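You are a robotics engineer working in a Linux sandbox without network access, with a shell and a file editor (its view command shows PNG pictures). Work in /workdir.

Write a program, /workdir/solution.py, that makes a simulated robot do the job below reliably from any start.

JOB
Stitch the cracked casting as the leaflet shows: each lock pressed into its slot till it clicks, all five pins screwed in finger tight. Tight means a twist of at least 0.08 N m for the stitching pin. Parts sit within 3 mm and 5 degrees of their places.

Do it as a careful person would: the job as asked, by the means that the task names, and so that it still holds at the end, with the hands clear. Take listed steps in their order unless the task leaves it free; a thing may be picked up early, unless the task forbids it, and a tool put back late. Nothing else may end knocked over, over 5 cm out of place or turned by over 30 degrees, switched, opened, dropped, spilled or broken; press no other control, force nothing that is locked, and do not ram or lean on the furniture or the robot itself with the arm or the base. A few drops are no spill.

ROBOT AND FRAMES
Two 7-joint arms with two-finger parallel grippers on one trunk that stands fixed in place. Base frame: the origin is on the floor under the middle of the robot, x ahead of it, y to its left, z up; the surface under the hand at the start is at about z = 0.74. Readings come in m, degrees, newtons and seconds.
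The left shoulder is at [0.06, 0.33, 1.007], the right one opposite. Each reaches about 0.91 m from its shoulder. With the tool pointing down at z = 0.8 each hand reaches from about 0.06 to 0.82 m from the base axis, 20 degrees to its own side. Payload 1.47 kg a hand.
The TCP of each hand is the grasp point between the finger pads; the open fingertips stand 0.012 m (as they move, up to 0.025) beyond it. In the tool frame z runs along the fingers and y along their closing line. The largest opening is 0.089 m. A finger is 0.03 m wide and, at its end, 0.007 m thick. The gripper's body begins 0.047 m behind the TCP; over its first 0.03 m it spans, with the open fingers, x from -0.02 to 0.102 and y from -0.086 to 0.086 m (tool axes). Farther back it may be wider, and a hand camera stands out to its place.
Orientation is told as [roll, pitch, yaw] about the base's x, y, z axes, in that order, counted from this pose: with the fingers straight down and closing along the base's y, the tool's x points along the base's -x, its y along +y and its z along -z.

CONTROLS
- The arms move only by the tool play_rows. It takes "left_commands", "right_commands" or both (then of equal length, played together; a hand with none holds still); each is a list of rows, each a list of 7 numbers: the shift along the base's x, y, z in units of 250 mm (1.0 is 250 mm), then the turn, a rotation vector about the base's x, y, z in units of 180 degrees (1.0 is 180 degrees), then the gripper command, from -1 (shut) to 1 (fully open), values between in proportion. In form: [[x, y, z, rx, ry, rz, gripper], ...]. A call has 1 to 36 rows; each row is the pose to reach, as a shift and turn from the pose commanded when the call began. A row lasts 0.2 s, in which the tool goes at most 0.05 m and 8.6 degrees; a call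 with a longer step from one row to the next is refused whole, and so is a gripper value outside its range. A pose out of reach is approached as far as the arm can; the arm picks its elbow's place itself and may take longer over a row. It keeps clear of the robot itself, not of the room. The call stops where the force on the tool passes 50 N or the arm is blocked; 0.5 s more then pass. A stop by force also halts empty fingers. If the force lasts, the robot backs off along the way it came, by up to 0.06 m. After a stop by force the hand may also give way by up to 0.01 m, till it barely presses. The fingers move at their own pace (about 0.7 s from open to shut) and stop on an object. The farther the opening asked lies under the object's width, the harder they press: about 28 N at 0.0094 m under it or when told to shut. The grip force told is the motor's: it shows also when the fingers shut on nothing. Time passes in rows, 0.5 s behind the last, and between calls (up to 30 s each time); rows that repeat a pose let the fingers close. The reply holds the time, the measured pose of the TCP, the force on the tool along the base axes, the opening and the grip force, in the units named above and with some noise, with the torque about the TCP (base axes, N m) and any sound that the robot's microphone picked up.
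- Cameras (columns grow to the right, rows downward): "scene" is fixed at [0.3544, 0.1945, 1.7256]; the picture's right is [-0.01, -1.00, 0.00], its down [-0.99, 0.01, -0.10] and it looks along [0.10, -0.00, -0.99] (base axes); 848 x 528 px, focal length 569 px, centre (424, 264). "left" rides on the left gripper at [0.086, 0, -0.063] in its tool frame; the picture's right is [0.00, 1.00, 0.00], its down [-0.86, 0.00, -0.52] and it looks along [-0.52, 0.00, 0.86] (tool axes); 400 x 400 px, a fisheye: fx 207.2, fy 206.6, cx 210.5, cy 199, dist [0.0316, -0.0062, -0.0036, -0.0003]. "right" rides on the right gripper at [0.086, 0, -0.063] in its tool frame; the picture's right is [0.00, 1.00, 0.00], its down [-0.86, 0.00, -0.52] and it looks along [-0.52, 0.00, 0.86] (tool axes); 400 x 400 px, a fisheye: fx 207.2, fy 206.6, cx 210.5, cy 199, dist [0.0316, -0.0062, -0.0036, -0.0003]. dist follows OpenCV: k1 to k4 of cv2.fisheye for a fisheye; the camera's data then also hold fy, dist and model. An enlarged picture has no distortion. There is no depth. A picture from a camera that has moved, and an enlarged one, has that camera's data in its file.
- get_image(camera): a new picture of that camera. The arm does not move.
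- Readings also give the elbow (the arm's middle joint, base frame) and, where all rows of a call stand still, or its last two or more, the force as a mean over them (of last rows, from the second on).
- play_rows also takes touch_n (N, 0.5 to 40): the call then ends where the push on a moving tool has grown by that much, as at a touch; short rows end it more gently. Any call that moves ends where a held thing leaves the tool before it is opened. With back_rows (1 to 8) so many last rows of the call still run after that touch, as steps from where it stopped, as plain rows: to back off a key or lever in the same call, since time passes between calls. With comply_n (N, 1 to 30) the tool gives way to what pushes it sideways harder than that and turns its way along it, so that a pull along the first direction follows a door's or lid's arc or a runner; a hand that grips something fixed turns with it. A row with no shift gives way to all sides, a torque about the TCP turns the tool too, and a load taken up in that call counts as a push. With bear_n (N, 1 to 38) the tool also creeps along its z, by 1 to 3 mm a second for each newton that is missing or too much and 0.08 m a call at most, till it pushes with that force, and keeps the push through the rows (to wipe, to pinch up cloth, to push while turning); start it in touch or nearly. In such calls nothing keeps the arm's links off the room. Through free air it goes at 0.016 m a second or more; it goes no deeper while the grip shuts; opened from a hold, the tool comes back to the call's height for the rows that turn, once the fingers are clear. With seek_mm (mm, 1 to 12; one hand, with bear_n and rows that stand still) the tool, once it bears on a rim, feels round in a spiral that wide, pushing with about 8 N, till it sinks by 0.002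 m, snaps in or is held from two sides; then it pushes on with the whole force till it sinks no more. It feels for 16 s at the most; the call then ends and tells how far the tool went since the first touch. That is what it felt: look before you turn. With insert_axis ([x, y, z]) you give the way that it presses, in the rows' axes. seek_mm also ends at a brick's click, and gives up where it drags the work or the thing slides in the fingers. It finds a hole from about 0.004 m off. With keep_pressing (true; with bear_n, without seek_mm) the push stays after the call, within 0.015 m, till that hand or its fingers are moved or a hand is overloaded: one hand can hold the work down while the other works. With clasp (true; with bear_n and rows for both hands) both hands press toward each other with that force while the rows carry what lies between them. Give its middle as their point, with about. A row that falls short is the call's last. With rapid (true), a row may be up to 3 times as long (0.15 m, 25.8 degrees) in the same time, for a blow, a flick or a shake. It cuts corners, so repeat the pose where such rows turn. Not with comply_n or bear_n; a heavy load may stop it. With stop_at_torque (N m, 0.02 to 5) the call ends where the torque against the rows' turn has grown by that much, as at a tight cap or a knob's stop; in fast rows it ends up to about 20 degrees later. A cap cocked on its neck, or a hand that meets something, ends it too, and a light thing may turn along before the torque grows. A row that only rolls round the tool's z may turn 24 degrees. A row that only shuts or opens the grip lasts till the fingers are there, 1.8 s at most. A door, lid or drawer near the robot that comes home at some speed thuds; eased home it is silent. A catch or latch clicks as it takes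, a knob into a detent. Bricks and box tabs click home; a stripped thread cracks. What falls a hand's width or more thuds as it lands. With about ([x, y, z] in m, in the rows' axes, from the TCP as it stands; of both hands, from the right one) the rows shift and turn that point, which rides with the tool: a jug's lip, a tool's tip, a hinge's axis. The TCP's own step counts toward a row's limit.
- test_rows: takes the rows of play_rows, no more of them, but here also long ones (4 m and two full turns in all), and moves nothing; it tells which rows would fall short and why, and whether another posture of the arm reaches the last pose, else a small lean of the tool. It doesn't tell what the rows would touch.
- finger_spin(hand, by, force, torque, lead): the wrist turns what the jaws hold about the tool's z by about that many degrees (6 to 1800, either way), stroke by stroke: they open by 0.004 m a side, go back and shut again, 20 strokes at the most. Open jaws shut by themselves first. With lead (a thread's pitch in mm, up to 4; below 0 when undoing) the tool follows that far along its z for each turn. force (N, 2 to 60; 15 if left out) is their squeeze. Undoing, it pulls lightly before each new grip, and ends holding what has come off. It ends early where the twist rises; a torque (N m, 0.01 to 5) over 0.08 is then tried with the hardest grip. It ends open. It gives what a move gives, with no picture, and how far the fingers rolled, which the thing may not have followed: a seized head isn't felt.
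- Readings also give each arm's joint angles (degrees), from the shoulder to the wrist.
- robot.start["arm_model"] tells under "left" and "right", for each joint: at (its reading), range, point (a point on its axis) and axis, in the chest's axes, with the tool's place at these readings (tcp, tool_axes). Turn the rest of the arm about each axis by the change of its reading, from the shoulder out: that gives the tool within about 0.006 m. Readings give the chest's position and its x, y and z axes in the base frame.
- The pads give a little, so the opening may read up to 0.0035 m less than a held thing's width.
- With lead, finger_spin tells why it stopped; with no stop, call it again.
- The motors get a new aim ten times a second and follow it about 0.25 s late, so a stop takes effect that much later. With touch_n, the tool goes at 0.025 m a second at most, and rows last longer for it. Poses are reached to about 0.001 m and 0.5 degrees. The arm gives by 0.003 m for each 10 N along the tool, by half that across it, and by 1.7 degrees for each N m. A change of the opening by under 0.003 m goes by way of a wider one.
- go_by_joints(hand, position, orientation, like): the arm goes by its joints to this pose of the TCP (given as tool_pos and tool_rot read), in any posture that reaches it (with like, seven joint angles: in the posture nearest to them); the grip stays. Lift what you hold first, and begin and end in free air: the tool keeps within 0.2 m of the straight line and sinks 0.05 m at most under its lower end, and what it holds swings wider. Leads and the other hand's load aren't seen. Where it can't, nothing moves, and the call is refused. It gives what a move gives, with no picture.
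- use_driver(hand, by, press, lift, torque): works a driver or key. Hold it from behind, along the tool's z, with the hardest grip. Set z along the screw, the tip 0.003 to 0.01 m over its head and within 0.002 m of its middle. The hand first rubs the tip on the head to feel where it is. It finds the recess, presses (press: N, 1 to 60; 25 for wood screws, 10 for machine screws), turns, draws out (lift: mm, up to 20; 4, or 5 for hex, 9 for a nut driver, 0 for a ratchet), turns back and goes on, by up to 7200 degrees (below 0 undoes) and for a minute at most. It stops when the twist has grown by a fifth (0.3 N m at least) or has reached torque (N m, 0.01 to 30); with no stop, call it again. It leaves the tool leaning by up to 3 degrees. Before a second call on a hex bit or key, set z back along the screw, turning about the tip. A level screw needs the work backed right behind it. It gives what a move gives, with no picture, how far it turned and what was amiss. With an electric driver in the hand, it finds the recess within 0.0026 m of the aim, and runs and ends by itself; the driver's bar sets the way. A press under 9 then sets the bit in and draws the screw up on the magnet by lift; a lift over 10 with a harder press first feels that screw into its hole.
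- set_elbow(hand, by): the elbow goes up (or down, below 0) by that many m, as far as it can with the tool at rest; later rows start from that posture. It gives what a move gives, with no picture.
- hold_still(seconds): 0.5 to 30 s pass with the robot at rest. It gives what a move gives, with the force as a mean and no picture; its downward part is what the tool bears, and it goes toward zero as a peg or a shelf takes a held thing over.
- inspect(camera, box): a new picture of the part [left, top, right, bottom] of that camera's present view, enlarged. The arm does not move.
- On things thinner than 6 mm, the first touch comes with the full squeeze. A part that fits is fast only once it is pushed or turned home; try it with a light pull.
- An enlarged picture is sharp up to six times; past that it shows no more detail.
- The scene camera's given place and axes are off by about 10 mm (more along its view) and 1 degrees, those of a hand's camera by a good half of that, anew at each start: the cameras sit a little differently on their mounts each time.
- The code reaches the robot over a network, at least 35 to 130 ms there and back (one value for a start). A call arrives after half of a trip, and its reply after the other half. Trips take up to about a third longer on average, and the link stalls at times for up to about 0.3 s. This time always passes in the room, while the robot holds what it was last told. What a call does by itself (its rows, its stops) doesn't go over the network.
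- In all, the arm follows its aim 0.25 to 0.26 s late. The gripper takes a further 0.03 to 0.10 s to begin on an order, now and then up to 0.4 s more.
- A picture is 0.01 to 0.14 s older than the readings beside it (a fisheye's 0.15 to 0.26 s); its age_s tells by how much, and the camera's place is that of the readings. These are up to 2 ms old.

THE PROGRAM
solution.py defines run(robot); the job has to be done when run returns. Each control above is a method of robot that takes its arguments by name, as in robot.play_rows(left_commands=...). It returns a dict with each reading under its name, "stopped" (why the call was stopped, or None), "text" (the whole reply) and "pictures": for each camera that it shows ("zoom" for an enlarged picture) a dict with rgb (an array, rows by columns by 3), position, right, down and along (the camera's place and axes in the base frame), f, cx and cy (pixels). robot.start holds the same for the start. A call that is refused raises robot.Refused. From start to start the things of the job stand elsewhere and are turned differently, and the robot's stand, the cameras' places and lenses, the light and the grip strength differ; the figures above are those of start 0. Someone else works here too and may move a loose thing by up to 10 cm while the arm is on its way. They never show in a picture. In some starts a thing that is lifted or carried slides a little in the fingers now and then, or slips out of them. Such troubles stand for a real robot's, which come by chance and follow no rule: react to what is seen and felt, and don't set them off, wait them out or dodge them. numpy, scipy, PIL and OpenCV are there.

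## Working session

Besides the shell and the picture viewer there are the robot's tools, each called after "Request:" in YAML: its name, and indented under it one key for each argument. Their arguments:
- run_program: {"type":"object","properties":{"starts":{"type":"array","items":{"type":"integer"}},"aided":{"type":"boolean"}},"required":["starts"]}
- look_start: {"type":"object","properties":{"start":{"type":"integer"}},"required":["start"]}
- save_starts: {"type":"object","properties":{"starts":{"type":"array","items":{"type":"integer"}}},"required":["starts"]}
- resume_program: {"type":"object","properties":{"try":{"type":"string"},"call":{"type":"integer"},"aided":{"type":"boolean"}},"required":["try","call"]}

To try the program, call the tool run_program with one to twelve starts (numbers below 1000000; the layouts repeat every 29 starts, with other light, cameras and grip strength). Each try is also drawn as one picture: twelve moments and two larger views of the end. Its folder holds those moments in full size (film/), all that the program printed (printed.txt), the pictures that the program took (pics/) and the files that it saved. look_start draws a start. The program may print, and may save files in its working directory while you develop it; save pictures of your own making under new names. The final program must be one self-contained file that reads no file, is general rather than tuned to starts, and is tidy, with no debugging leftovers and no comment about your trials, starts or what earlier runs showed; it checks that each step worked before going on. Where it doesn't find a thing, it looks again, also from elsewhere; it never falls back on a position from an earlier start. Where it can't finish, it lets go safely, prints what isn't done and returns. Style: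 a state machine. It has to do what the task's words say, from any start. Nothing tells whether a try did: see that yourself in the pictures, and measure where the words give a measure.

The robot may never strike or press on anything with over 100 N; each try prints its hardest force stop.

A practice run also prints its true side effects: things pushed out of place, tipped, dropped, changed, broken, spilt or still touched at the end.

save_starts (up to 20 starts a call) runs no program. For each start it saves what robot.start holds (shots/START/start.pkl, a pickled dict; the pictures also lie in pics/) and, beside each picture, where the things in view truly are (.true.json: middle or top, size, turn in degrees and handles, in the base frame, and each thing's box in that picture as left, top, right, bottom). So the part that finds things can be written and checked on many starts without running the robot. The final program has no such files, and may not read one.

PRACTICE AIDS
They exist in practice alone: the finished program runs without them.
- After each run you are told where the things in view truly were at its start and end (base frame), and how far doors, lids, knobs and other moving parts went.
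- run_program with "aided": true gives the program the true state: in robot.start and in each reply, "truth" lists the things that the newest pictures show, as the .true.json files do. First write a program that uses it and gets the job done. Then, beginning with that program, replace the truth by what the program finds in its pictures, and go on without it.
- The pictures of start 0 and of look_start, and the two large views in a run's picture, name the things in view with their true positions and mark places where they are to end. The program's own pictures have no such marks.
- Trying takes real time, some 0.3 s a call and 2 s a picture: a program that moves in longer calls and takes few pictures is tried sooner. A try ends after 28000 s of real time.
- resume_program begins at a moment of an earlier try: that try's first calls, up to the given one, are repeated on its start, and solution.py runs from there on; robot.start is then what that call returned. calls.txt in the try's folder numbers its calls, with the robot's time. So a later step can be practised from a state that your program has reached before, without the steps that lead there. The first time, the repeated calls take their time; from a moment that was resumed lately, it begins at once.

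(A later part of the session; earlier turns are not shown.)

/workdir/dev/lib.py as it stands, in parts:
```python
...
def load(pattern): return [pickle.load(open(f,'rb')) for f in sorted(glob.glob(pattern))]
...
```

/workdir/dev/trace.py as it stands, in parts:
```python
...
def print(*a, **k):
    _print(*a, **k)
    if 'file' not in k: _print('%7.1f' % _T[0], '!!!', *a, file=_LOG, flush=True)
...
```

```bash
cd /workdir; grep -n "def balance_colours" -A16 src/d_casting.py; ls -d runs/*/ | wc -l; ls runs/0*/v037.pkl | wc -l; python3 - <<'E'
import pickle
d=pickle.load(open('/workdir/runs/027_start1/v037.pkl','rb')); print(d['lens']['gains'], d['truth'][:2])
E
```

```text
45:def balance_colours(lens, views, castings):
46-    """Set the camera's gains so that the casting's plate comes out grey."""
47-    plate = corners(np.linspace(-0.045, 0.045, 10), np.linspace(-0.12, 0.12, 25), [0])
48-    samples = []
49-    for view, casting in zip(views, castings):
50-        pixels = view.project(apply(casting, plate))
51-        seen = view.sample(view.layer("clear"), pixels) > 0.9
52-        colours = np.array([view.sample(np.float32(view.picture["rgb"][..., i]), pixels[seen]) for i in range(3)]).T
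53-        samples.append((colours / (colours.mean(1, keepdims=True) + 1))[colours.max(1) < 245])
54-    if sum(map(len, samples)) > 20:
55-        gains = 1 / np.median(np.vstack(samples), 0)
56-        lens.gains = gains / gains.mean()
57-    for view in views:
58-        view.cache.clear()
59-
60-
61-def casting_marks(view, casting, filled, others=()):
121
82
[1.0419153  0.98784184 0.970243  ] [{'name': 'medium stitching lock', 'centre': [0.659, 0.564, 0.748], 'size': [0.01, 0.054, 0.016], 'yaw': -76.0, 'tilt': 0, 'foot_top_z': [0.74, 0.756]}, {'name': 'long stitching lock', 'centre': [0.634, -0.061, 0.76], 'size': [0.01, 0.076, 0.016], 'yaw': 89.0, 'tilt': 107, 'foot_top_z': [0.738, 0.782]}]
```

```bash
cd /workdir; awk '$1>=461 && $1<=600' runs/027_start3/log.txt | grep -E "look|locate|place" | cut -c1-200; awk '$1>=503 && $1<=515' runs/027_start3/log.txt | grep -E "play_" | cut -c1-160
```

```text
  461.3    look 50 call 299 None
  461.3    look 51 call 300 [ 0.703 -0.112  0.755]
  461.3    locate (None, '') 0.0s
  461.3    locate (None, '') 0.0s
  461.3    look 52 call 301 [0.411 0.037 0.755]
  461.3    locate (None, '') 0.0s
  461.3    locate (None, '') 0.0s
  461.3    look 53 call 302 [0.62  0.08  0.755]
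  461.3    locate (None, '') 0.4s
  461.3    locate (None, '') 0.4s
  461.3    look 54 call 303 [0.406 0.089 0.755]
  461.3    locate (None, '') 0.0s
  461.3    locate (None, '') 0.0s
  461.3    look 55 call 304 [0.604 0.106 0.755]
  461.3    locate ('pin (0.6118 0.1068 0.7722|90.0 0.0 106.9) like 0.65 sup 0.69', 'TRUE stitch err [ 0.5 -0.7  0.2] yaw 75.0 tilt 90') 0.4s
  461.3    locate ('pin (0.6118 0.1068 0.7722|90.0 0.0 106.9) like 0.65 sup 0.69', 'TRUE stitch err [ 0.5 -0.7  0.2] yaw 75.0 tilt 90') 0.4s
  478.2    look 56 call 309 [ 0.553 -0.241  0.759]
  478.2    locate ('pin (0.5544 -0.2398 0.7709|0.0 0.0 20.0) like 0.92 sup 0.99', 'TRUE stitch err [0.4 0.2 0.2] yaw 51.0 tilt 0') 0.1s
  491.6    place pin 2 cost 5.5 (0.6236 0.1139 0.8133|180.0 -12.0 -20.0)
  492.7    look 57 call 317 [0.626 0.112 0.793]
  492.7    locate_held ('pin (0.6257 0.1118 0.8151|-0.3 0.2 40.1) like 0.05 sup 0.80', 'moved', [-0.0, -0.0, 0.0], [0.1, -0.1, -0.3], 'TRUE stitch err [-0.3  0.7 -0.6] yaw 71.0 tilt 1') 0.1s
  492.7    place pin 2 cost 5.4 (0.6234 0.1140 0.8134|180.0 -12.1 -20.2)
  509.8    look 58 call 330 [0.628 0.112 0.778]
  509.8    locate_seated ('pin (0.6281 0.1122 0.7918|0.0 0.0 -17.2) like 0.67 sup 1.00', 'TRUE stitch err [0.1 0.2 0. ] yaw 70.0 tilt 0') 0.3s
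  591.8    look 59 call 366 [0.628 0.112 0.778]
  591.8    locate_seated ('pin (0.6277 0.1122 0.7835|0.0 0.0 12.1) like 0.43 sup 0.75', 'TRUE stitch err [-0.3  0.2 -0.3] yaw -139.0 tilt 0') 0.2s
  503.4    325 l play_ 3  [0.6232, 0.1135, 0.8522] [-0.2, 12.0, 159.8] w 0.0228 F [0.1, 0.2, -0.2] Mz 0.0 j7 7/1 
  507.7    327 l play_ 17  [0.6279, 0.1127, 0.868] [0.3, 0.0, -74.8] w 0.0301 F [0.6, -0.6, 0.5] Mz -0.01 j7 122/126 
  511.3    332 l play_ 1  [0.6284, 0.1121, 0.837] [-0.3, -0.2, -77.3] w 0.0301 F [0.3, -0.3, -0.2] Mz 0.0 j7 119/124 
  513.2    333 l play_ 6 {'touch_n': 6} [0.6281, 0.1126, 0.8121] [0.0, 0.2, -77.3] w 0.0301 F [0.1, 0.3, -0.2] Mz -0.01 j7 119/124 
  514.2    334 l play_ 1  [0.6279, 0.1126, 0.8119] [0.0, 0.2, -77.3] w 0.0131 F [-0.6, 0.2, 0.6] Mz -0.01 j7 119/124 
```

```bash
cd /workdir; ls; ls src dev; wc -l src/*; ls runs | tail -15
```

```text
dev
pics
runs
shots
solution.py
src
start0
v
dev:
brief.py
build.py
cal.pk
cal0.pk
cal0.py
cal1.py
e1.py
e2.py
e3.py
e4.py
e5.py
e50.py
e51.py
e52.py
e53.py
e54.py
e55.py
e56.py
e57.py
e58.py
e59.py
e6.py
e60.py
e61.py
e62.py
e63.py
e7.py
edit.py
flips.py
ins.py
lib.py
lint.py
m1.py
mkx.py
mont.py
reg.py
seeks.py
show.py
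slides.py
t1.py
t10.py
t11.py
t12.py
t13.py
t14.py
t15.py
t16.py
t17.py
t18.py
t19.py
t2.py
t20.py
t21.py
t22.py
t23.py
t24.py
t25.py
t26.py
t27.py
t28.py
t29.py
t3.py
t30.py
t31.py
t32.py
t33.py
t34.py
t35.py
t36.py
t37.py
t38.py
t39.py
t4.py
t40.py
t41.py
t42.py
t43.py
t5.py
t6.py
t6b.py
t7.py
t8.py
t9.py
tally.py
trace.py
x1.py
x2.py
x3.py
x4.py
x5.py
x6.py
xlib.py
xlib2.py

src:
a_head.py
b_geom.py
c_view.py
d_casting.py
e_parts.py
f_bench.py
g_hand.py
h_plan.py
i_job.py
    49 src/a_head.py
   235 src/b_geom.py
   246 src/c_view.py
   130 src/d_casting.py
   183 src/e_parts.py
   220 src/f_bench.py
   185 src/g_hand.py
   334 src/h_plan.py
   591 src/i_job.py
  2173 total
026_start10
026_start16
026_start2
026_start4
026_start7
027_start1
027_start11
027_start13
027_start14
027_start18
027_start3
027_start5
027_start6
027_start8
027_start9
```

```bash
cd /workdir; cat src/a_head* src/b_*
```

```text
"""Stitch a cracked casting: press in six locks, then screw in five pins finger tight.

Everything is found with the hand cameras, which are first calibrated on the casting.
Lengths are in metres and angles in degrees; a pose is a 4 x 4 matrix in the base frame.
"""
import math
from collections import Counter, namedtuple
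from enum import Enum, auto
from functools import lru_cache
from itertools import compress, product

import cv2
import numpy as np
from scipy import ndimage
from scipy.optimize import least_squares
from scipy.spatial.transform import Rotation

TABLE = 0.74
SHOULDER = (0.06, 0.33, 1.007)
ARM_LENGTH, WRIST_BACK, WRIST_OFFSET = 0.649, 0.247, 0.076
ROLL_LIMIT = 165.0  # of the last joint
PLAIN_POSTURE = [0, -20, 0, 130, 0, 70, 0]  # joint angles with the elbow up and the wrist bent down
ARM_GIVE = (0.00015, 0.00015, 0.0003)  # m per N with the tool upright
ROW_SHIFT, ROW_TURN, ROW_ROLL, ROWS_MAX = 0.043, 7.5, 23.0, 36
OPENING_MAX, FINGER_HALF_WIDTH = 0.089, 0.015
HOVER = 0.065  # how far over a grip the hand looks at a part

# The casting's frame lies in the middle of its top, with x along the slots.
CASTING_HEIGHT = 0.026
PLATE_HALF = (0.058, 0.130)
LUGS_Y, LUGS_HALF = 0.095, (0.072, 0.015, 0.0045)  # each pair of lugs as one block
SLOTS = ((7, -0.004, 0.063), (7, -0.002, 0.021), (5, -0.011, 0.105),  # lobes, x, y in the leaflet's order
         (5, 0.011, -0.021), (3, 0.006, -0.063), (3, 0.004, -0.105))
HOLES = ((-0.007, 0.084), (-0.004, 0.042), (0.005, 0.0), (0.010, -0.042), (0.004, -0.084))
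SLOT_RADIUS, SLOT_DEPTH = 0.0053, 0.009
HOLE_RADIUS, HOLE_MOUTH = 0.0048, 0.005  # a pin drops so far before its thread takes

LOBE_RADIUS, LOBE_PITCH, WEB_HALF, LOCK_HEIGHT = 0.005, 0.011, 0.002, 0.016
LEAD_IN = 0.001  # the height of the narrower step along a lock's bottom
PIN_TIP = 0.031  # from the middle of a pin's head to its tip
HEAD_HALF, HEAD_FLATS = 0.0075, 0.0125
THREAD_PITCH, THREAD_TRAVEL = 0.0015, 0.009
TIGHT_TORQUE = 0.15  # N m: well over the 0.08 asked for, and still within what fingers pass on
DRAG_LENGTH, DRAG_FORCE = 0.045, 5
TROUBLES_MAX = 50

MAT_BLUE = 0.17  # (blue - red) / (blue + red) of the mat
RACK_HALF = (0.084, 0.040, 0.009)
LEAFLET_SLOPE, LEAFLET_FACE, LEAFLET_HALF_WIDTH = 65.0, 0.30, 0.21


# ---------------------------------------------------------------------------- geometry

UP = np.array([0.0, 0.0, 1.0])
TOOL_DOWN = np.diag([-1.0, 1.0, -1.0])


def turn(vector):
    """Rotation matrix of a rotation vector in degrees."""
    return Rotation.from_rotvec(vector, degrees=True).as_matrix()


def turn_between(start, end):
    """Rotation vector (base axes, degrees) that takes one pose's axes to another's."""
    return Rotation.from_matrix(end[:3, :3] @ start[:3, :3].T).as_rotvec(degrees=True)


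def pose(position, axes=np.eye(3)):
    result = np.eye(4)
    result[:3, :3], result[:3, 3] = axes, position
    return result


def inverse(frame):
    return pose(-frame[:3, 3] @ frame[:3, :3], frame[:3, :3].T)


def shifted(frame, shift):
    return pose(frame[:3, 3] + shift, frame[:3, :3])


def moved(frame, change):
    """The pose after a shift (change[:3]) and a turn (change[3:]) in base axes."""
    return pose(frame[:3, 3] + change[:3], turn(change[3:6]) @ frame[:3, :3])


def nudged(frame, change):
    """The pose after a shift (change[:3]) and a turn (change[3:]) in its own axes."""
    return frame @ pose(change[:3], turn(change[3:6]))


def apply(frame, points):
    return np.asarray(points) @ frame[:3, :3].T + frame[:3, 3]


def unit(vector):
    return vector / np.maximum(np.linalg.norm(vector, axis=-1, keepdims=True), 1e-12)


def distance(a, b):
    """Distance between the origins of two poses."""
    return float(np.linalg.norm(a[:3, 3] - b[:3, 3]))


def heading(vector):
    return math.degrees(math.atan2(vector[1], vector[0]))


def wrap(angle, period=360.0):
    return (angle + period / 2) % period - period / 2


def angle_between(a, b):
    return math.degrees(math.acos(np.clip(unit(a) @ unit(b), -1, 1)))


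def tool_axes(yaw, pitch=0.0, bank=0.0):
    """Tool axes. A pitch above 0 lifts the camera's side; the bank is the slope of the closing line."""
    return Rotation.from_euler("yxz", [pitch, bank, yaw], degrees=True).as_matrix() @ TOOL_DOWN


def tool_yaw(tool):
    return heading(tool[:3, 1]) - 90.0


def tool_lean(tool):
    return angle_between(tool[:3, 2], -UP)


def ring(radius, z, count=24, x=0.0, phase=0.0):
    a = np.radians(phase + np.arange(count) * 360.0 / count)
    return np.c_[x + radius * np.cos(a), radius * np.sin(a), np.full(count, z)]


def corners(xs, ys, zs):
    return np.array(list(product(xs, ys, zs)), float)


def grid(radius, step):
    """Level offsets that fill a disc."""
    steps = np.arange(-int(radius / step), int(radius / step) + 1) * step
    offsets = corners(steps, steps, [0.0])
    return offsets[np.linalg.norm(offsets, axis=1) <= radius]


class Box(namedtuple("Box", "frame half")):
    def distances(self, points):
        """Distance of each point from the box, below 0 inside it."""
        beyond = np.abs((points - self.frame[:3, 3]) @ self.frame[:3, :3]) - self.half
        return np.linalg.norm(np.maximum(beyond, 0), axis=-1) + np.minimum(beyond.max(-1), 0)

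    @property
    def top(self):
        return self.frame[2, 3] + np.abs(self.frame[2, :3]) @ self.half

    def spans(self, points, margin=0.0):
        """Whether each point lies over or under this level box."""
        return np.all(np.abs((points - self.frame[:3, 3]) @ self.frame[:3, :2]) < np.add(self.half[:2], margin), -1)


# ---------------------------------------------------------------------------- shapes

def fingertip(opening):
    """How far the fingertips stand beyond the TCP."""
    return float(np.interp(opening, [0, 0.03, 0.045, 0.06, 0.075, 0.089],
                           [0.0245, 0.0243, 0.023, 0.0208, 0.0168, 0.012]))


def taper(front, back, spacing):
    """Points on the skin of a block between two rectangles, each given as (xs, ys, z)."""
    ends = np.array([corners(xs, ys, [z]).reshape(2, 2, 3) for xs, ys, z in (front, back)])
    for axis in range(3):
        count = math.ceil(np.linalg.norm(np.diff(ends, axis=axis), axis=-1).max() / spacing) + 1
        ends = np.linspace(ends.take(0, axis), ends.take(1, axis), count, axis=axis)
    skin = np.ones(ends.shape[:3], bool)
    skin[1:-1, 1:-1, 1:-1] = False
    return ends[skin]


@lru_cache(maxsize=None)
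def gripper_pieces(opening_mm):
    """The gripper as convex pieces (tool axes): those of the fingers, and those behind them."""
    inner, tip = opening_mm / 2000, fingertip(opening_mm / 1000)
    knuckle_y = np.interp(opening_mm, [0, 12, 30, 60, 89], [0.052, 0.057, 0.065, 0.077, 0.086])
    knuckle_z = np.interp(opening_mm, [0, 12, 30, 60, 89], [-0.032, -0.035, -0.042, -0.051, -0.064])
    pad, plate, link = (-FINGER_HALF_WIDTH, FINGER_HALF_WIDTH), (-0.011, 0.011), (-0.014, 0.014)
    finger = [taper((pad, (inner, inner + 0.007), tip), (pad, (inner, inner + 0.007), tip - 0.045), 0.004),
              taper((plate, (inner + 0.007, inner + 0.014), tip - 0.011),
                    (plate, (inner + 0.007, inner + 0.014), tip - 0.045), 0.007)]
    linkage = [taper((link, (inner + 0.002, inner + 0.020), tip - 0.036),
                     (link, (min(inner, 0.03), knuckle_y), knuckle_z), 0.009),
               taper((link, (0.03, knuckle_y), knuckle_z), (link, (0.03, 0.05), -0.095), 0.012)]
    body = [taper(((-0.025, 0.025), (-0.05, 0.05), -0.044), ((-0.038, 0.038), (-0.047, 0.047), -0.145), 0.013),
            taper(((-0.058, -0.03), (-0.022, 0.022), -0.076), ((-0.058, -0.03), (-0.022, 0.022), -0.12), 0.013),
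            taper(((0.073, 0.098), (-0.014, 0.014), -0.063), ((0.06, 0.108), (-0.014, 0.014), -0.09), 0.012),
            taper(((-0.045, 0.045), (-0.045, 0.045), -0.145), ((-0.06, 0.06), (-0.06, 0.06), -0.30), 0.03)]
    return finger + [p * [1, -1, 1] for p in finger], body + linkage + [p * [1, -1, 1] for p in linkage]


class Shape:
    """A kind of part: its convex pieces, the rim of its bright top if any, and the ways it can come to rest."""

    def __init__(self, name, pieces, top_rim, upright, toppled):
        self.name, self.pieces, self.top_rim = name, pieces, top_rim
        self.colour = "steel" if name == "pin" else "gold"
        self.skin = np.vstack(pieces)
        self.upright = upright
        self.rests = upright + toppled
        low, high = self.skin.min(0), self.skin.max(0)
        self.middle, self.half = (low + high) / 2, (high - low) / 2
        self.foot, self.radius = np.array([0, 0, low[2]]), float(np.linalg.norm(self.half))

    def rest_height(self, axes):
        """Height of the origin over the surface that the part rests on."""
        return -float((self.skin @ axes[2]).min())

    def box(self, frame):
        return Box(frame @ pose(self.middle), self.half)


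def lobe_places(lobes):
    return (np.arange(lobes) - (lobes - 1) / 2) * LOBE_PITCH


def lobed_rim(lobes, radius, centre):
    """Points on the level rim of a row of lobes, beside their outward directions."""
    around, rim = ring(1.0, 0.0, 36), []
    for i, offset in enumerate(lobe_places(lobes)):
        ends = ((i == 0) & (around[:, 0] < 0.5)) | ((i == lobes - 1) & (around[:, 0] > -0.5))
        outward = around[(np.abs(around[:, 1]) > 0.62) | ends]
        rim.append(np.c_[np.add(centre, [offset, 0, 0]) + radius * outward, outward])
    return np.vstack(rim)


def lock_shape(name, lobes):
    """A lock, with its origin in its middle and x along it."""
    xs, top = lobe_places(lobes), LOCK_HEIGHT / 2
    profile = ((LOBE_RADIUS - LEAD_IN / 2, -top), (LOBE_RADIUS, LEAD_IN - top), (LOBE_RADIUS, top))
    pieces = [np.vstack([ring(radius, z, 20, x) for radius, z in profile]) for x in xs]
    pieces.append(corners(xs[[0, -1]], (-WEB_HALF, WEB_HALF), (-top, top)))
    upright = [turn([0, 0, yaw]) for yaw in range(0, 180, 10)]
    toppled = [axes @ turn([90, 0, 0]) for axes in upright]
    return Shape(name, pieces, lobed_rim(lobes, LOBE_RADIUS, [0, 0, top]), upright, toppled)


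def pin_shape():
    """A pin, with its origin in the middle of its head, z towards its top and y across two flats."""
    corner = HEAD_FLATS / math.sqrt(3)
    profiles = ([(0.004, 0.0), (0.0044, 0.001), (0.005, 0.0187), (0.0029, 0.0203)], [(0.0029, 0.02), (0.0029, 0.024)])
    pieces = [np.vstack([ring(radius, z - PIN_TIP, 20) for radius, z in profile]) for profile in profiles]
    pieces.append(np.vstack([ring(corner, -HEAD_HALF, 6), ring(corner, HEAD_HALF, 6)]))
    toppled = [turn([0, 0, yaw]) @ turn([lean, 0, 0])
               for lean, step in ((30, 30), (58, 20), (90, 15)) for yaw in range(0, 360, step)]
    return Shape("pin", pieces, None, [np.eye(3)], toppled)


LOCKS = {7: lock_shape("long lock", 7), 5: lock_shape("medium lock", 5), 3: lock_shape("short lock", 3)}
PIN = pin_shape()


class Seat(namedtuple("Seat", "name shape x y")):
    """A slot or a hole of the casting."""

    @property
    def rim(self):
        lobes, radius = (1, HOLE_RADIUS) if self.shape is PIN else (len(self.shape.pieces) - 1, SLOT_RADIUS)
        return lobed_rim(lobes, radius, [self.x, self.y, 0])

    @property
    def depth(self):
        """How deep a part goes in before it has to be pressed or screwed."""
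        return HOLE_MOUTH if self.shape is PIN else SLOT_DEPTH

    @property
    def home_depth(self):
        return self.depth + THREAD_TRAVEL * (self.shape is PIN)

    def frame(self, casting, depth):
        """The pose of its part when that is so deep in it."""
        return casting @ pose([self.x, self.y, self.shape.rest_height(np.eye(3)) - depth])


SEATS = ([Seat(f"{LOCKS[lobes].name} {i % 2 + 1}", LOCKS[lobes], x, y) for i, (lobes, x, y) in enumerate(SLOTS)]
         + [Seat(f"pin {i + 1}", PIN, x, y) for i, (x, y) in enumerate(HOLES)])
```

```bash
cd /workdir; cat src/c_* src/d_*
```

```text
# ---------------------------------------------------------------------------- pictures

def background(image, size):
    """An image less all that is smaller than size (pixels)."""
    step = max(size // 8, 1)
    coarse = ndimage.median_filter(image[step // 2::step, step // 2::step], 2 * size // step + 1, mode="mirror")
    return cv2.resize(coarse, image.shape[::-1])


class Lens:
    """What is known of a hand's camera: its pose on the tool, the doubt in that, and its colour balance."""

    def __init__(self, picture, tool):
        axes = Rotation.from_matrix(np.c_[picture["right"], picture["down"], picture["along"]]).as_matrix()
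        self.given = self.mount = inverse(tool) @ pose(picture["position"], axes)
        self.doubt, self.gains, self.calibrated = 0.012, np.ones(3), False


class View:
    """A picture of a hand's camera, taken with the tool at this pose and the fingers this far apart."""

    def __init__(self, picture, lens, tool, opening):
        self.picture, self.lens, self.tool, self.opening = picture, lens, tool, opening
        self.focal = np.array([picture["f"], picture.get("fy", picture["f"])], float)
        self.centre = np.array([picture["cx"], picture["cy"]], float) - 0.5
        self.dist = picture.get("dist")
        self.cache = {}

    @property
    def camera(self):
        return self.tool @ self.lens.mount

    @property
    def part_width(self):
        """An odd number of pixels that is more than any part on the table is wide."""
        return 2 * round(0.012 * self.focal[0] / (self.camera[2, 3] - TABLE)) + 1

    def project(self, points, camera=None):
        camera = self.camera if camera is None else camera
        local = (np.asarray(points) - camera[:3, 3]) @ camera[:3, :3]
        if self.dist is None:
            return local[..., :2] / np.maximum(local[..., 2:], 1e-3) * self.focal + self.centre
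        off_axis = np.hypot(local[..., :1], local[..., 1:2]) + 1e-12
        theta = np.minimum(np.arctan2(off_axis, local[..., 2:]), 1.5)
        return local[..., :2] * (self.bend(theta) / off_axis) * self.focal + self.centre

    def bend(self, theta):
        return theta * np.polyval([*self.dist[::-1], 1.0], theta * theta)

    def scale(self, point):
        """Pixels per metre at a point."""
        return self.focal[0] / np.linalg.norm(point - self.camera[:3, 3])

    def sample(self, image, pixels):
        """The image's values at these pixels, 0 outside it."""
        spots = np.asarray(pixels, np.float32).reshape(-1, 2)
        padded = np.resize(spots, (math.ceil(max(len(spots), 1) / 1024), 1024, 2))
        return cv2.remap(image, padded, None, cv2.INTER_LINEAR).ravel()[:len(spots)].reshape(pixels.shape[:-1])

    def cover(self, pieces, frame):
        """Mask of the pixels that convex pieces cover."""
        mask, camera = np.zeros(self.picture["rgb"].shape[:2], np.uint8), self.camera
        for piece in pieces:
            points = apply(frame, piece)
            points = points[(points - camera[:3, 3]) @ camera[:3, 2] > 0.01]
            if len(points) > 2:
                hull = cv2.convexHull((16 * self.project(points)).round().astype(np.int32))
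                cv2.fillConvexPoly(mask, hull, 1, shift=4)
        return mask

    def layer(self, name):
        """One of the images that are worked out from the picture (see the layer_ methods)."""
        if name not in self.cache:
            self.cache[name] = getattr(self, "layer_" + name)().astype(np.float32)
        return self.cache[name]

    def layer_rgb(self):
        smooth = cv2.GaussianBlur(np.float32(self.picture["rgb"]), (0, 0), 1.0 if self.dist is None else 0.6)
        return np.moveaxis(smooth * self.lens.gains, 2, 0)

    def layer_clear(self):
        """1 where the picture shows the room, 0 on the robot's own hand and outside the lens."""
        fingers, behind = gripper_pieces(round(1000 * self.opening))
        hidden = self.cover(fingers + behind[:1] + behind[4:], self.tool)
        if self.dist is not None:
            rows, columns = np.indices(hidden.shape)
            hidden[np.hypot(columns - self.centre[0], rows - self.centre[1]) > 1.02 * self.focal[0]] = 1
        rim = 2 * math.ceil(self.lens.doubt * self.focal[0] / 0.11) + 1
        return 1 - cv2.dilate(hidden, np.ones((rim, rim), np.uint8), borderValue=1)

    def layer_blue(self):
        r, _, b = self.layer("rgb")
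        return (b - r) / (b + r + 10)

    def layer_red(self):
        r, g, _ = self.layer("rgb")
        return (r - g) / (r + g + 10)

    def layer_slot_edge(self):
        green = self.layer("rgb")[1]
        return -green / max(np.percentile(green, 75), 20.0)

    def layer_glare(self):
        """1 where the light is mirrored so brightly that gold looks white, down to -1."""
        yellow = self.layer("rgb")[:2].min(0)
        stands_out = (yellow / (background(yellow, self.part_width) + 1) - 1.15) / 0.1
        return np.clip(np.maximum(np.minimum((yellow - 185) / 20, stands_out), (yellow - 240) / 50), -1, 1)

    def layer_gold_edge(self):
        r, g, b = self.layer("rgb")
        return np.maximum((np.minimum(r, 1.25 * g) - b) / (0.5 * (r + b) + 60), 0.8 * self.layer("glare") - 0.4)

    def layer_steel_edge(self):
        return -np.log(self.layer("rgb").max(0) + 12)

    def layer_mat(self):
        """1 where a pixel looks like the mat, down to -1 where it does not; so too the next layers."""
        return np.clip(4 * self.layer("blue") / MAT_BLUE - 2.2, -1, 1)

    def layer_wood(self):
        return np.clip((-0.1 - self.layer("blue")) / 0.1, -1, 1)

    def layer_gold(self):
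        warm = (-0.07 - self.layer("blue")) / 0.08
        yellow = (0.155 - self.layer("red")) / 0.025
        return self.evidence(np.maximum(np.minimum(warm, yellow), 0.9 * self.layer("glare") - 0.1))

    def layer_steel(self):
        brightest, blue, size = self.layer("rgb").max(0), self.layer("blue"), self.part_width
        around = cv2.morphologyEx(brightest, cv2.MORPH_CLOSE, np.ones((size, size), np.uint8))
        unlike = MAT_BLUE - blue
        if self.dist is None:
            around = np.minimum(around, 1.2 * background(brightest, size))
            unlike = np.abs(blue - background(blue, size))
        light = brightest / (around + 1)
        neutral = np.minimum(blue + 0.10, 0.09 - self.layer("red")) / 0.04
        dark = ((0.5 if self.dist is None else 0.62) - light) / 0.1
        grey = np.minimum((unlike - 0.32 * MAT_BLUE) / 0.03, (0.85 - light) / 0.1)
        return self.evidence(np.minimum(np.maximum(dark, grey), neutral))

    def evidence(self, likeness):
        """Only the bare mat rules a part out in full: any other thing might hide it."""
        return np.clip(likeness, -0.75 - 0.25 * self.layer("mat"), 1) * self.layer("clear")


class Outline(namedtuple("Outline", "view points normals where layer least")):
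    """Points of a model's outline (model axes) near the place where, with their outward normals in one view."""

    def edges(self, pixels, reach):
        """Offset along each normal to the best edge within reach (pixels), and its weight."""
        step = max(0.5, reach / 12)
        span, count = math.ceil(max(1.0, step) / step), math.ceil(reach / step)
        offsets = np.arange(-count - span - 1, count + span + 2) * step
        spots = np.clip(pixels[:, None] + offsets[:, None] * self.normals[:, None],
                        0, np.array(self.view.layer("clear").shape[::-1]) - 1)
        profile = self.view.sample(self.view.layer(self.layer), spots)
        drop, offsets = profile[:, :-2 * span] - profile[:, 2 * span:], offsets[span + 1:-span - 1]
        before, middle, after = drop[:, :-2], drop[:, 1:-1], drop[:, 2:]
        peak = (middle >= before) & (middle > after) & (middle > 0)
        merit = np.where(peak, middle * np.exp(-0.5 * (offsets / reach) ** 2), 0)
        rows, best = np.arange(len(pixels)), merit.argmax(1)
        a, b, c = before[rows, best], middle[rows, best], after[rows, best]
        found = offsets[best] + step * 0.5 * (a - c) / np.minimum(a - 2 * b + c, -1e-9)
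        weight = np.clip(b / self.least - 0.5, 0, 1) * (merit[rows, best] > 0)
        return np.where(weight > 0, found, 0.0), weight


def rim_outline(view, frame, rim):
    """Outline of a rim on the top of a thing at this pose."""
    points, outward = np.hsplit(rim, 2)
    pixels = view.project(apply(frame, points))
    along = view.project(apply(frame, points + 1e-4 * np.cross(UP, outward))) - pixels
    normals = unit(np.c_[-along[:, 1], along[:, 0]])
    seen = view.sample(view.layer("clear"), pixels) > 0.9
    return Outline(view, points[seen], normals[seen], frame[:3, 3], "slot_edge", 0.08)


def silhouette(view, shape, frame, above=-1.0):
    """Outline of a part at this pose, as far as it is higher than above."""
    hulls = []
    for piece in shape.pieces:
        pixels = view.project(apply(frame, piece))
        order = cv2.convexHull(pixels.astype(np.float32), returnPoints=False)[:, 0]
        sides = np.roll(pixels[order], -1, 0) - pixels[order]
        hulls.append((piece[order], pixels[order], sides, unit(np.c_[sides[:, 1], -sides[:, 0]])))
    gap = max(0.0006 * view.scale(frame[:3, 3]), 0.7)
    points, normals = [], []
    for i, (vertices, pixels, sides, outward) in enumerate(hulls):
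        run = np.r_[0, np.cumsum(np.linalg.norm(sides, axis=1))]
        at = np.arange(gap / 2, run[-1], gap)
        side = np.searchsorted(run, at, "right") - 1
        share = ((at - run[side]) / (run[side + 1] - run[side]))[:, None]
        spots = pixels[side] + share * sides[side]
        on_model = vertices[side] + share * (np.roll(vertices, -1, 0) - vertices)[side]
        keep = (view.sample(view.layer("clear"), spots) > 0.9) & (apply(frame, on_model)[:, 2] > above)
        for j, (_, other, _, other_outward) in enumerate(hulls):
            if j != i:
                keep &= (spots @ other_outward.T - np.sum(other * other_outward, 1)).max(1) > 0.3
        points.append(on_model[keep])
        normals.append(outward[side][keep])
    if shape.top_rim is not None and frame[2, 2] > 0.7:
        top = rim_outline(view, frame, shape.top_rim)
        points.append(top.points)
        normals.append(top.normals)
    return Outline(view, np.vstack(points), np.vstack(normals), frame[:3, 3], shape.colour + "_edge", 0.06)


def fit_edges(outlines_of, pixels_of, spread, reaches, start=None):
    """Fit parameters so that model outlines lie on the pictures' edges, looking ever less far for them.

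    spread is how far from 0 each parameter is believed to be (0 holds it). Returns the
    parameters and, for each outline, the share of its points that lie on an edge.
    """
    spread = np.array(spread, float)
    values, free = np.zeros(len(spread)) if start is None else np.array(start), np.flatnonzero(spread)
    for reach in reaches:
        slopes, gaps, weights = [], [], []
        for outline in outlines_of(values):
            if len(outline.points) >= 8:
                pixels, scale = pixels_of(values, outline), outline.view.scale(outline.where)
                offsets, weight = outline.edges(pixels, max(reach * scale, 1.5))
                trials = [values + 0.01 * spread * (np.arange(len(spread)) == i) for i in free]
                slopes.append(np.array([np.sum((pixels_of(trial, outline) - pixels) * outline.normals, 1)
                                        for trial in trials]).T / (0.01 * scale))
                gaps.append(offsets / scale)
                weights.append(weight)
        if not slopes:
            break
        slopes, gaps, weights = np.vstack(slopes), np.concatenate(gaps), np.concatenate(weights)
        step = np.zeros(len(free))
        for softness in (1.0, 0.5, 0.25, 0.15, 0.15):
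            trust = weights / (1 + ((gaps - slopes @ step) / (softness * reach)) ** 2) / (0.6 * reach) ** 2
            step = np.linalg.solve(slopes.T @ (slopes * trust[:, None]) + np.eye(len(free)),
                                   slopes.T @ (gaps * trust) - values[free] / spread[free])
        values[free] += step * spread[free]
    support = []
    for outline in outlines_of(values):
        if len(outline.points) < 8:
            support.append(0.0)
            continue
        tolerance = max(0.0004 * outline.view.scale(outline.where), 0.7)
        offsets, weight = outline.edges(pixels_of(values, outline), 3 * tolerance)
        support.append(float(np.mean(weight * (np.abs(offsets) < tolerance))))
    return values, support


# ---------------------------------------------------------------------------- finding the casting

def level_grid(centre, radius, step):
    """Square grid of points on a level plane, with x growing along its columns and y along its rows."""
    steps = np.arange(-round(radius / step), round(radius / step) + 1) * step
    return centre + np.stack([*np.meshgrid(steps, steps), np.zeros((len(steps), len(steps)))], -1)


@lru_cache(maxsize=None)
def casting_template(yaw, step):
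    """The pattern of slots and holes from above, and the mask of the plate round it."""
    points = level_grid(np.zeros(3), 0.14, step) @ turn([0, 0, yaw])
    centres = [(x + offset, y) for lobes, x, y in SLOTS for offset in lobe_places(lobes)] + list(HOLES)
    nearest = np.linalg.norm(points[:, :, None, :2] - np.array(centres), axis=-1).min(-1)
    pattern = np.clip((SLOT_RADIUS - nearest) / step + 0.5, 0, 1)
    plate = np.all(np.abs(points[..., :2]) < np.array(PLATE_HALF) - 0.005, -1)
    return np.float32(pattern), np.uint8(plate)


def match_casting(view, centre, radius, yaws, step):
    """Where the casting seems to be in one view, at the height of centre, and how well it matches."""
    points = level_grid(centre, radius + 0.14, step)
    warmth = np.clip(np.maximum(view.layer("red") - 0.03, -0.1 - view.layer("blue")), 0, 0.22)
    picture = view.sample(warmth * view.layer("clear"), view.project(points))
    picture[::2, ::2] += 0.01
    best = (-1.0, None)
    for yaw in yaws:
        pattern, plate = casting_template(round(yaw), step)
        scores = np.nan_to_num(cv2.matchTemplate(picture, pattern, cv2.TM_CCOEFF_NORMED, mask=plate), posinf=0)
        _, score, _, (column, row) = cv2.minMaxLoc(scores)
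        if score > best[0]:
            best = (score, pose(points[row + len(plate) // 2, column + len(plate) // 2], turn([0, 0, round(yaw)])))
    return best


def match_casting_near(view, casting, radius):
    """As match_casting, for a camera whose height is in doubt, near an expected pose."""
    yaws = heading(casting[:3, 0]) + np.arange(-4, 5, 2)
    return max((match_casting(view, casting[:3, 3] + UP * rise, radius, yaws, 0.002)
                for rise in np.arange(-0.018, 0.02, 0.006)), key=lambda match: match[0])


def balance_colours(lens, views, castings):
    """Set the camera's gains so that the casting's plate comes out grey."""
    plate = corners(np.linspace(-0.045, 0.045, 10), np.linspace(-0.12, 0.12, 25), [0])
    samples = []
    for view, casting in zip(views, castings):
        pixels = view.project(apply(casting, plate))
        seen = view.sample(view.layer("clear"), pixels) > 0.9
        colours = np.array([view.sample(np.float32(view.picture["rgb"][..., i]), pixels[seen]) for i in range(3)]).T
        samples.append((colours / (colours.mean(1, keepdims=True) + 1))[colours.max(1) < 245])
    if sum(map(len, samples)) > 20:
        gains = 1 / np.median(np.vstack(samples), 0)
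        lens.gains = gains / gains.mean()
    for view in views:
        view.cache.clear()


def casting_marks(view, casting, filled, others=()):
    """Two outlines in the casting's axes: the rims of its empty seats, and the locks in the filled ones.

    others lists shape and pose of further parts that may hide them.
    """
    def merged(outlines, hidden):
        points, normals = np.vstack([o.points for o in outlines]), np.vstack([o.normals for o in outlines])
        hidden = np.float32(cv2.dilate(hidden, np.ones((9, 9), np.uint8)))
        seen = view.sample(hidden, view.project(apply(casting, points))) < 0.1
        return outlines[0]._replace(points=points[seen], normals=normals[seen], where=casting[:3, 3])

    hidden = view.cover([], casting)
    for shape, frame in [*others, *((PIN, seat.frame(casting, seat.depth)) for seat in filled if seat.shape is PIN)]:
        hidden |= view.cover(shape.pieces, frame)
    locks, covered = [], hidden.copy()
    for seat in filled:
        if seat.shape is not PIN:
            frame = seat.frame(casting, seat.depth)
            outline = silhouette(view, seat.shape, frame, casting[2, 3] + 0.0015)
            locks.append(outline._replace(points=apply(inverse(casting) @ frame, outline.points)))
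            covered |= view.cover(seat.shape.pieces, frame)
    rims = [rim_outline(view, casting, seat.rim) for seat in SEATS if seat not in filled]
    return [merged(outlines, mask) for outlines, mask in ((rims, covered), (locks, hidden)) if outlines]


def calibrate(lens, views, casting, casting_doubt, filled=()):
    """Fit the camera's mount and the casting's pose to views of the casting; None if they do not agree."""
    spread = np.r_[[0.008] * 3, [0.8] * 3, casting_doubt, casting_doubt, 0, 0, 0, 200 * casting_doubt]
    matches = [(view, *match_casting_near(view, casting, 0.04)) for view in views]
    matches = [(view, seeming) for view, score, seeming in matches if score > 0.3]
    if len(matches) < 2:
        return None
    marks = corners((-0.03, 0.03), (-0.06, 0.06), [0])
    seen = [view.project(apply(seeming, marks)) for view, seeming in matches]

    def project(values, view, points):
        return view.project(apply(moved(casting, values[6:]), points), view.tool @ nudged(lens.given, values[:6]))

    def misses(shares):
        return np.concatenate([shares] + [(project(shares * spread, view, marks) - pixels).ravel()
                                          / (0.001 * view.scale(casting[:3, 3]))
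                                          for (view, _), pixels in zip(matches, seen)])

    def outlines(values):
        lens.mount = nudged(lens.given, values[:6])
        return [max(casting_marks(view, moved(casting, values[6:]), filled), key=lambda outline: len(outline.points))
                for view, _ in matches]

    before = lens.mount
    values, support = fit_edges(outlines, lambda values, outline: project(values, outline.view, outline.points),
                                spread, (0.004, 0.003, 0.002, 0.002, 0.001, 0.001, 0.0006, 0.0006),
                                least_squares(misses, np.zeros(12), loss="soft_l1").x * spread)
    if sum(share > (0.42 if filled else 0.6) for share in support) < max(2, 0.6 * len(support)):
        lens.mount = before
        return None
    lens.doubt, lens.calibrated = 0.0008, True
    balance_colours(lens, views, [moved(casting, values[6:])] * len(views))
    return moved(casting, values[6:])


def refit_casting(view, casting, filled, others):
    """The casting's pose as this view shows it, near the one expected; None if it is not there."""
    marks = casting_marks(view, casting, filled, others)
    values, support = fit_edges(lambda values: marks,
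                                lambda values, outline: view.project(apply(moved(casting, values), outline.points)),
                                (0.002, 0.002, 0, 0, 0, 0.2), (0.004, 0.003, 0.002, 0.001, 0.0006, 0.0006))
    counts = [len(outline.points) for outline in marks]
    if sum(counts) < 30:
        return casting
    return moved(casting, values) if np.dot(support, counts) > 0.42 * sum(counts) else None
```

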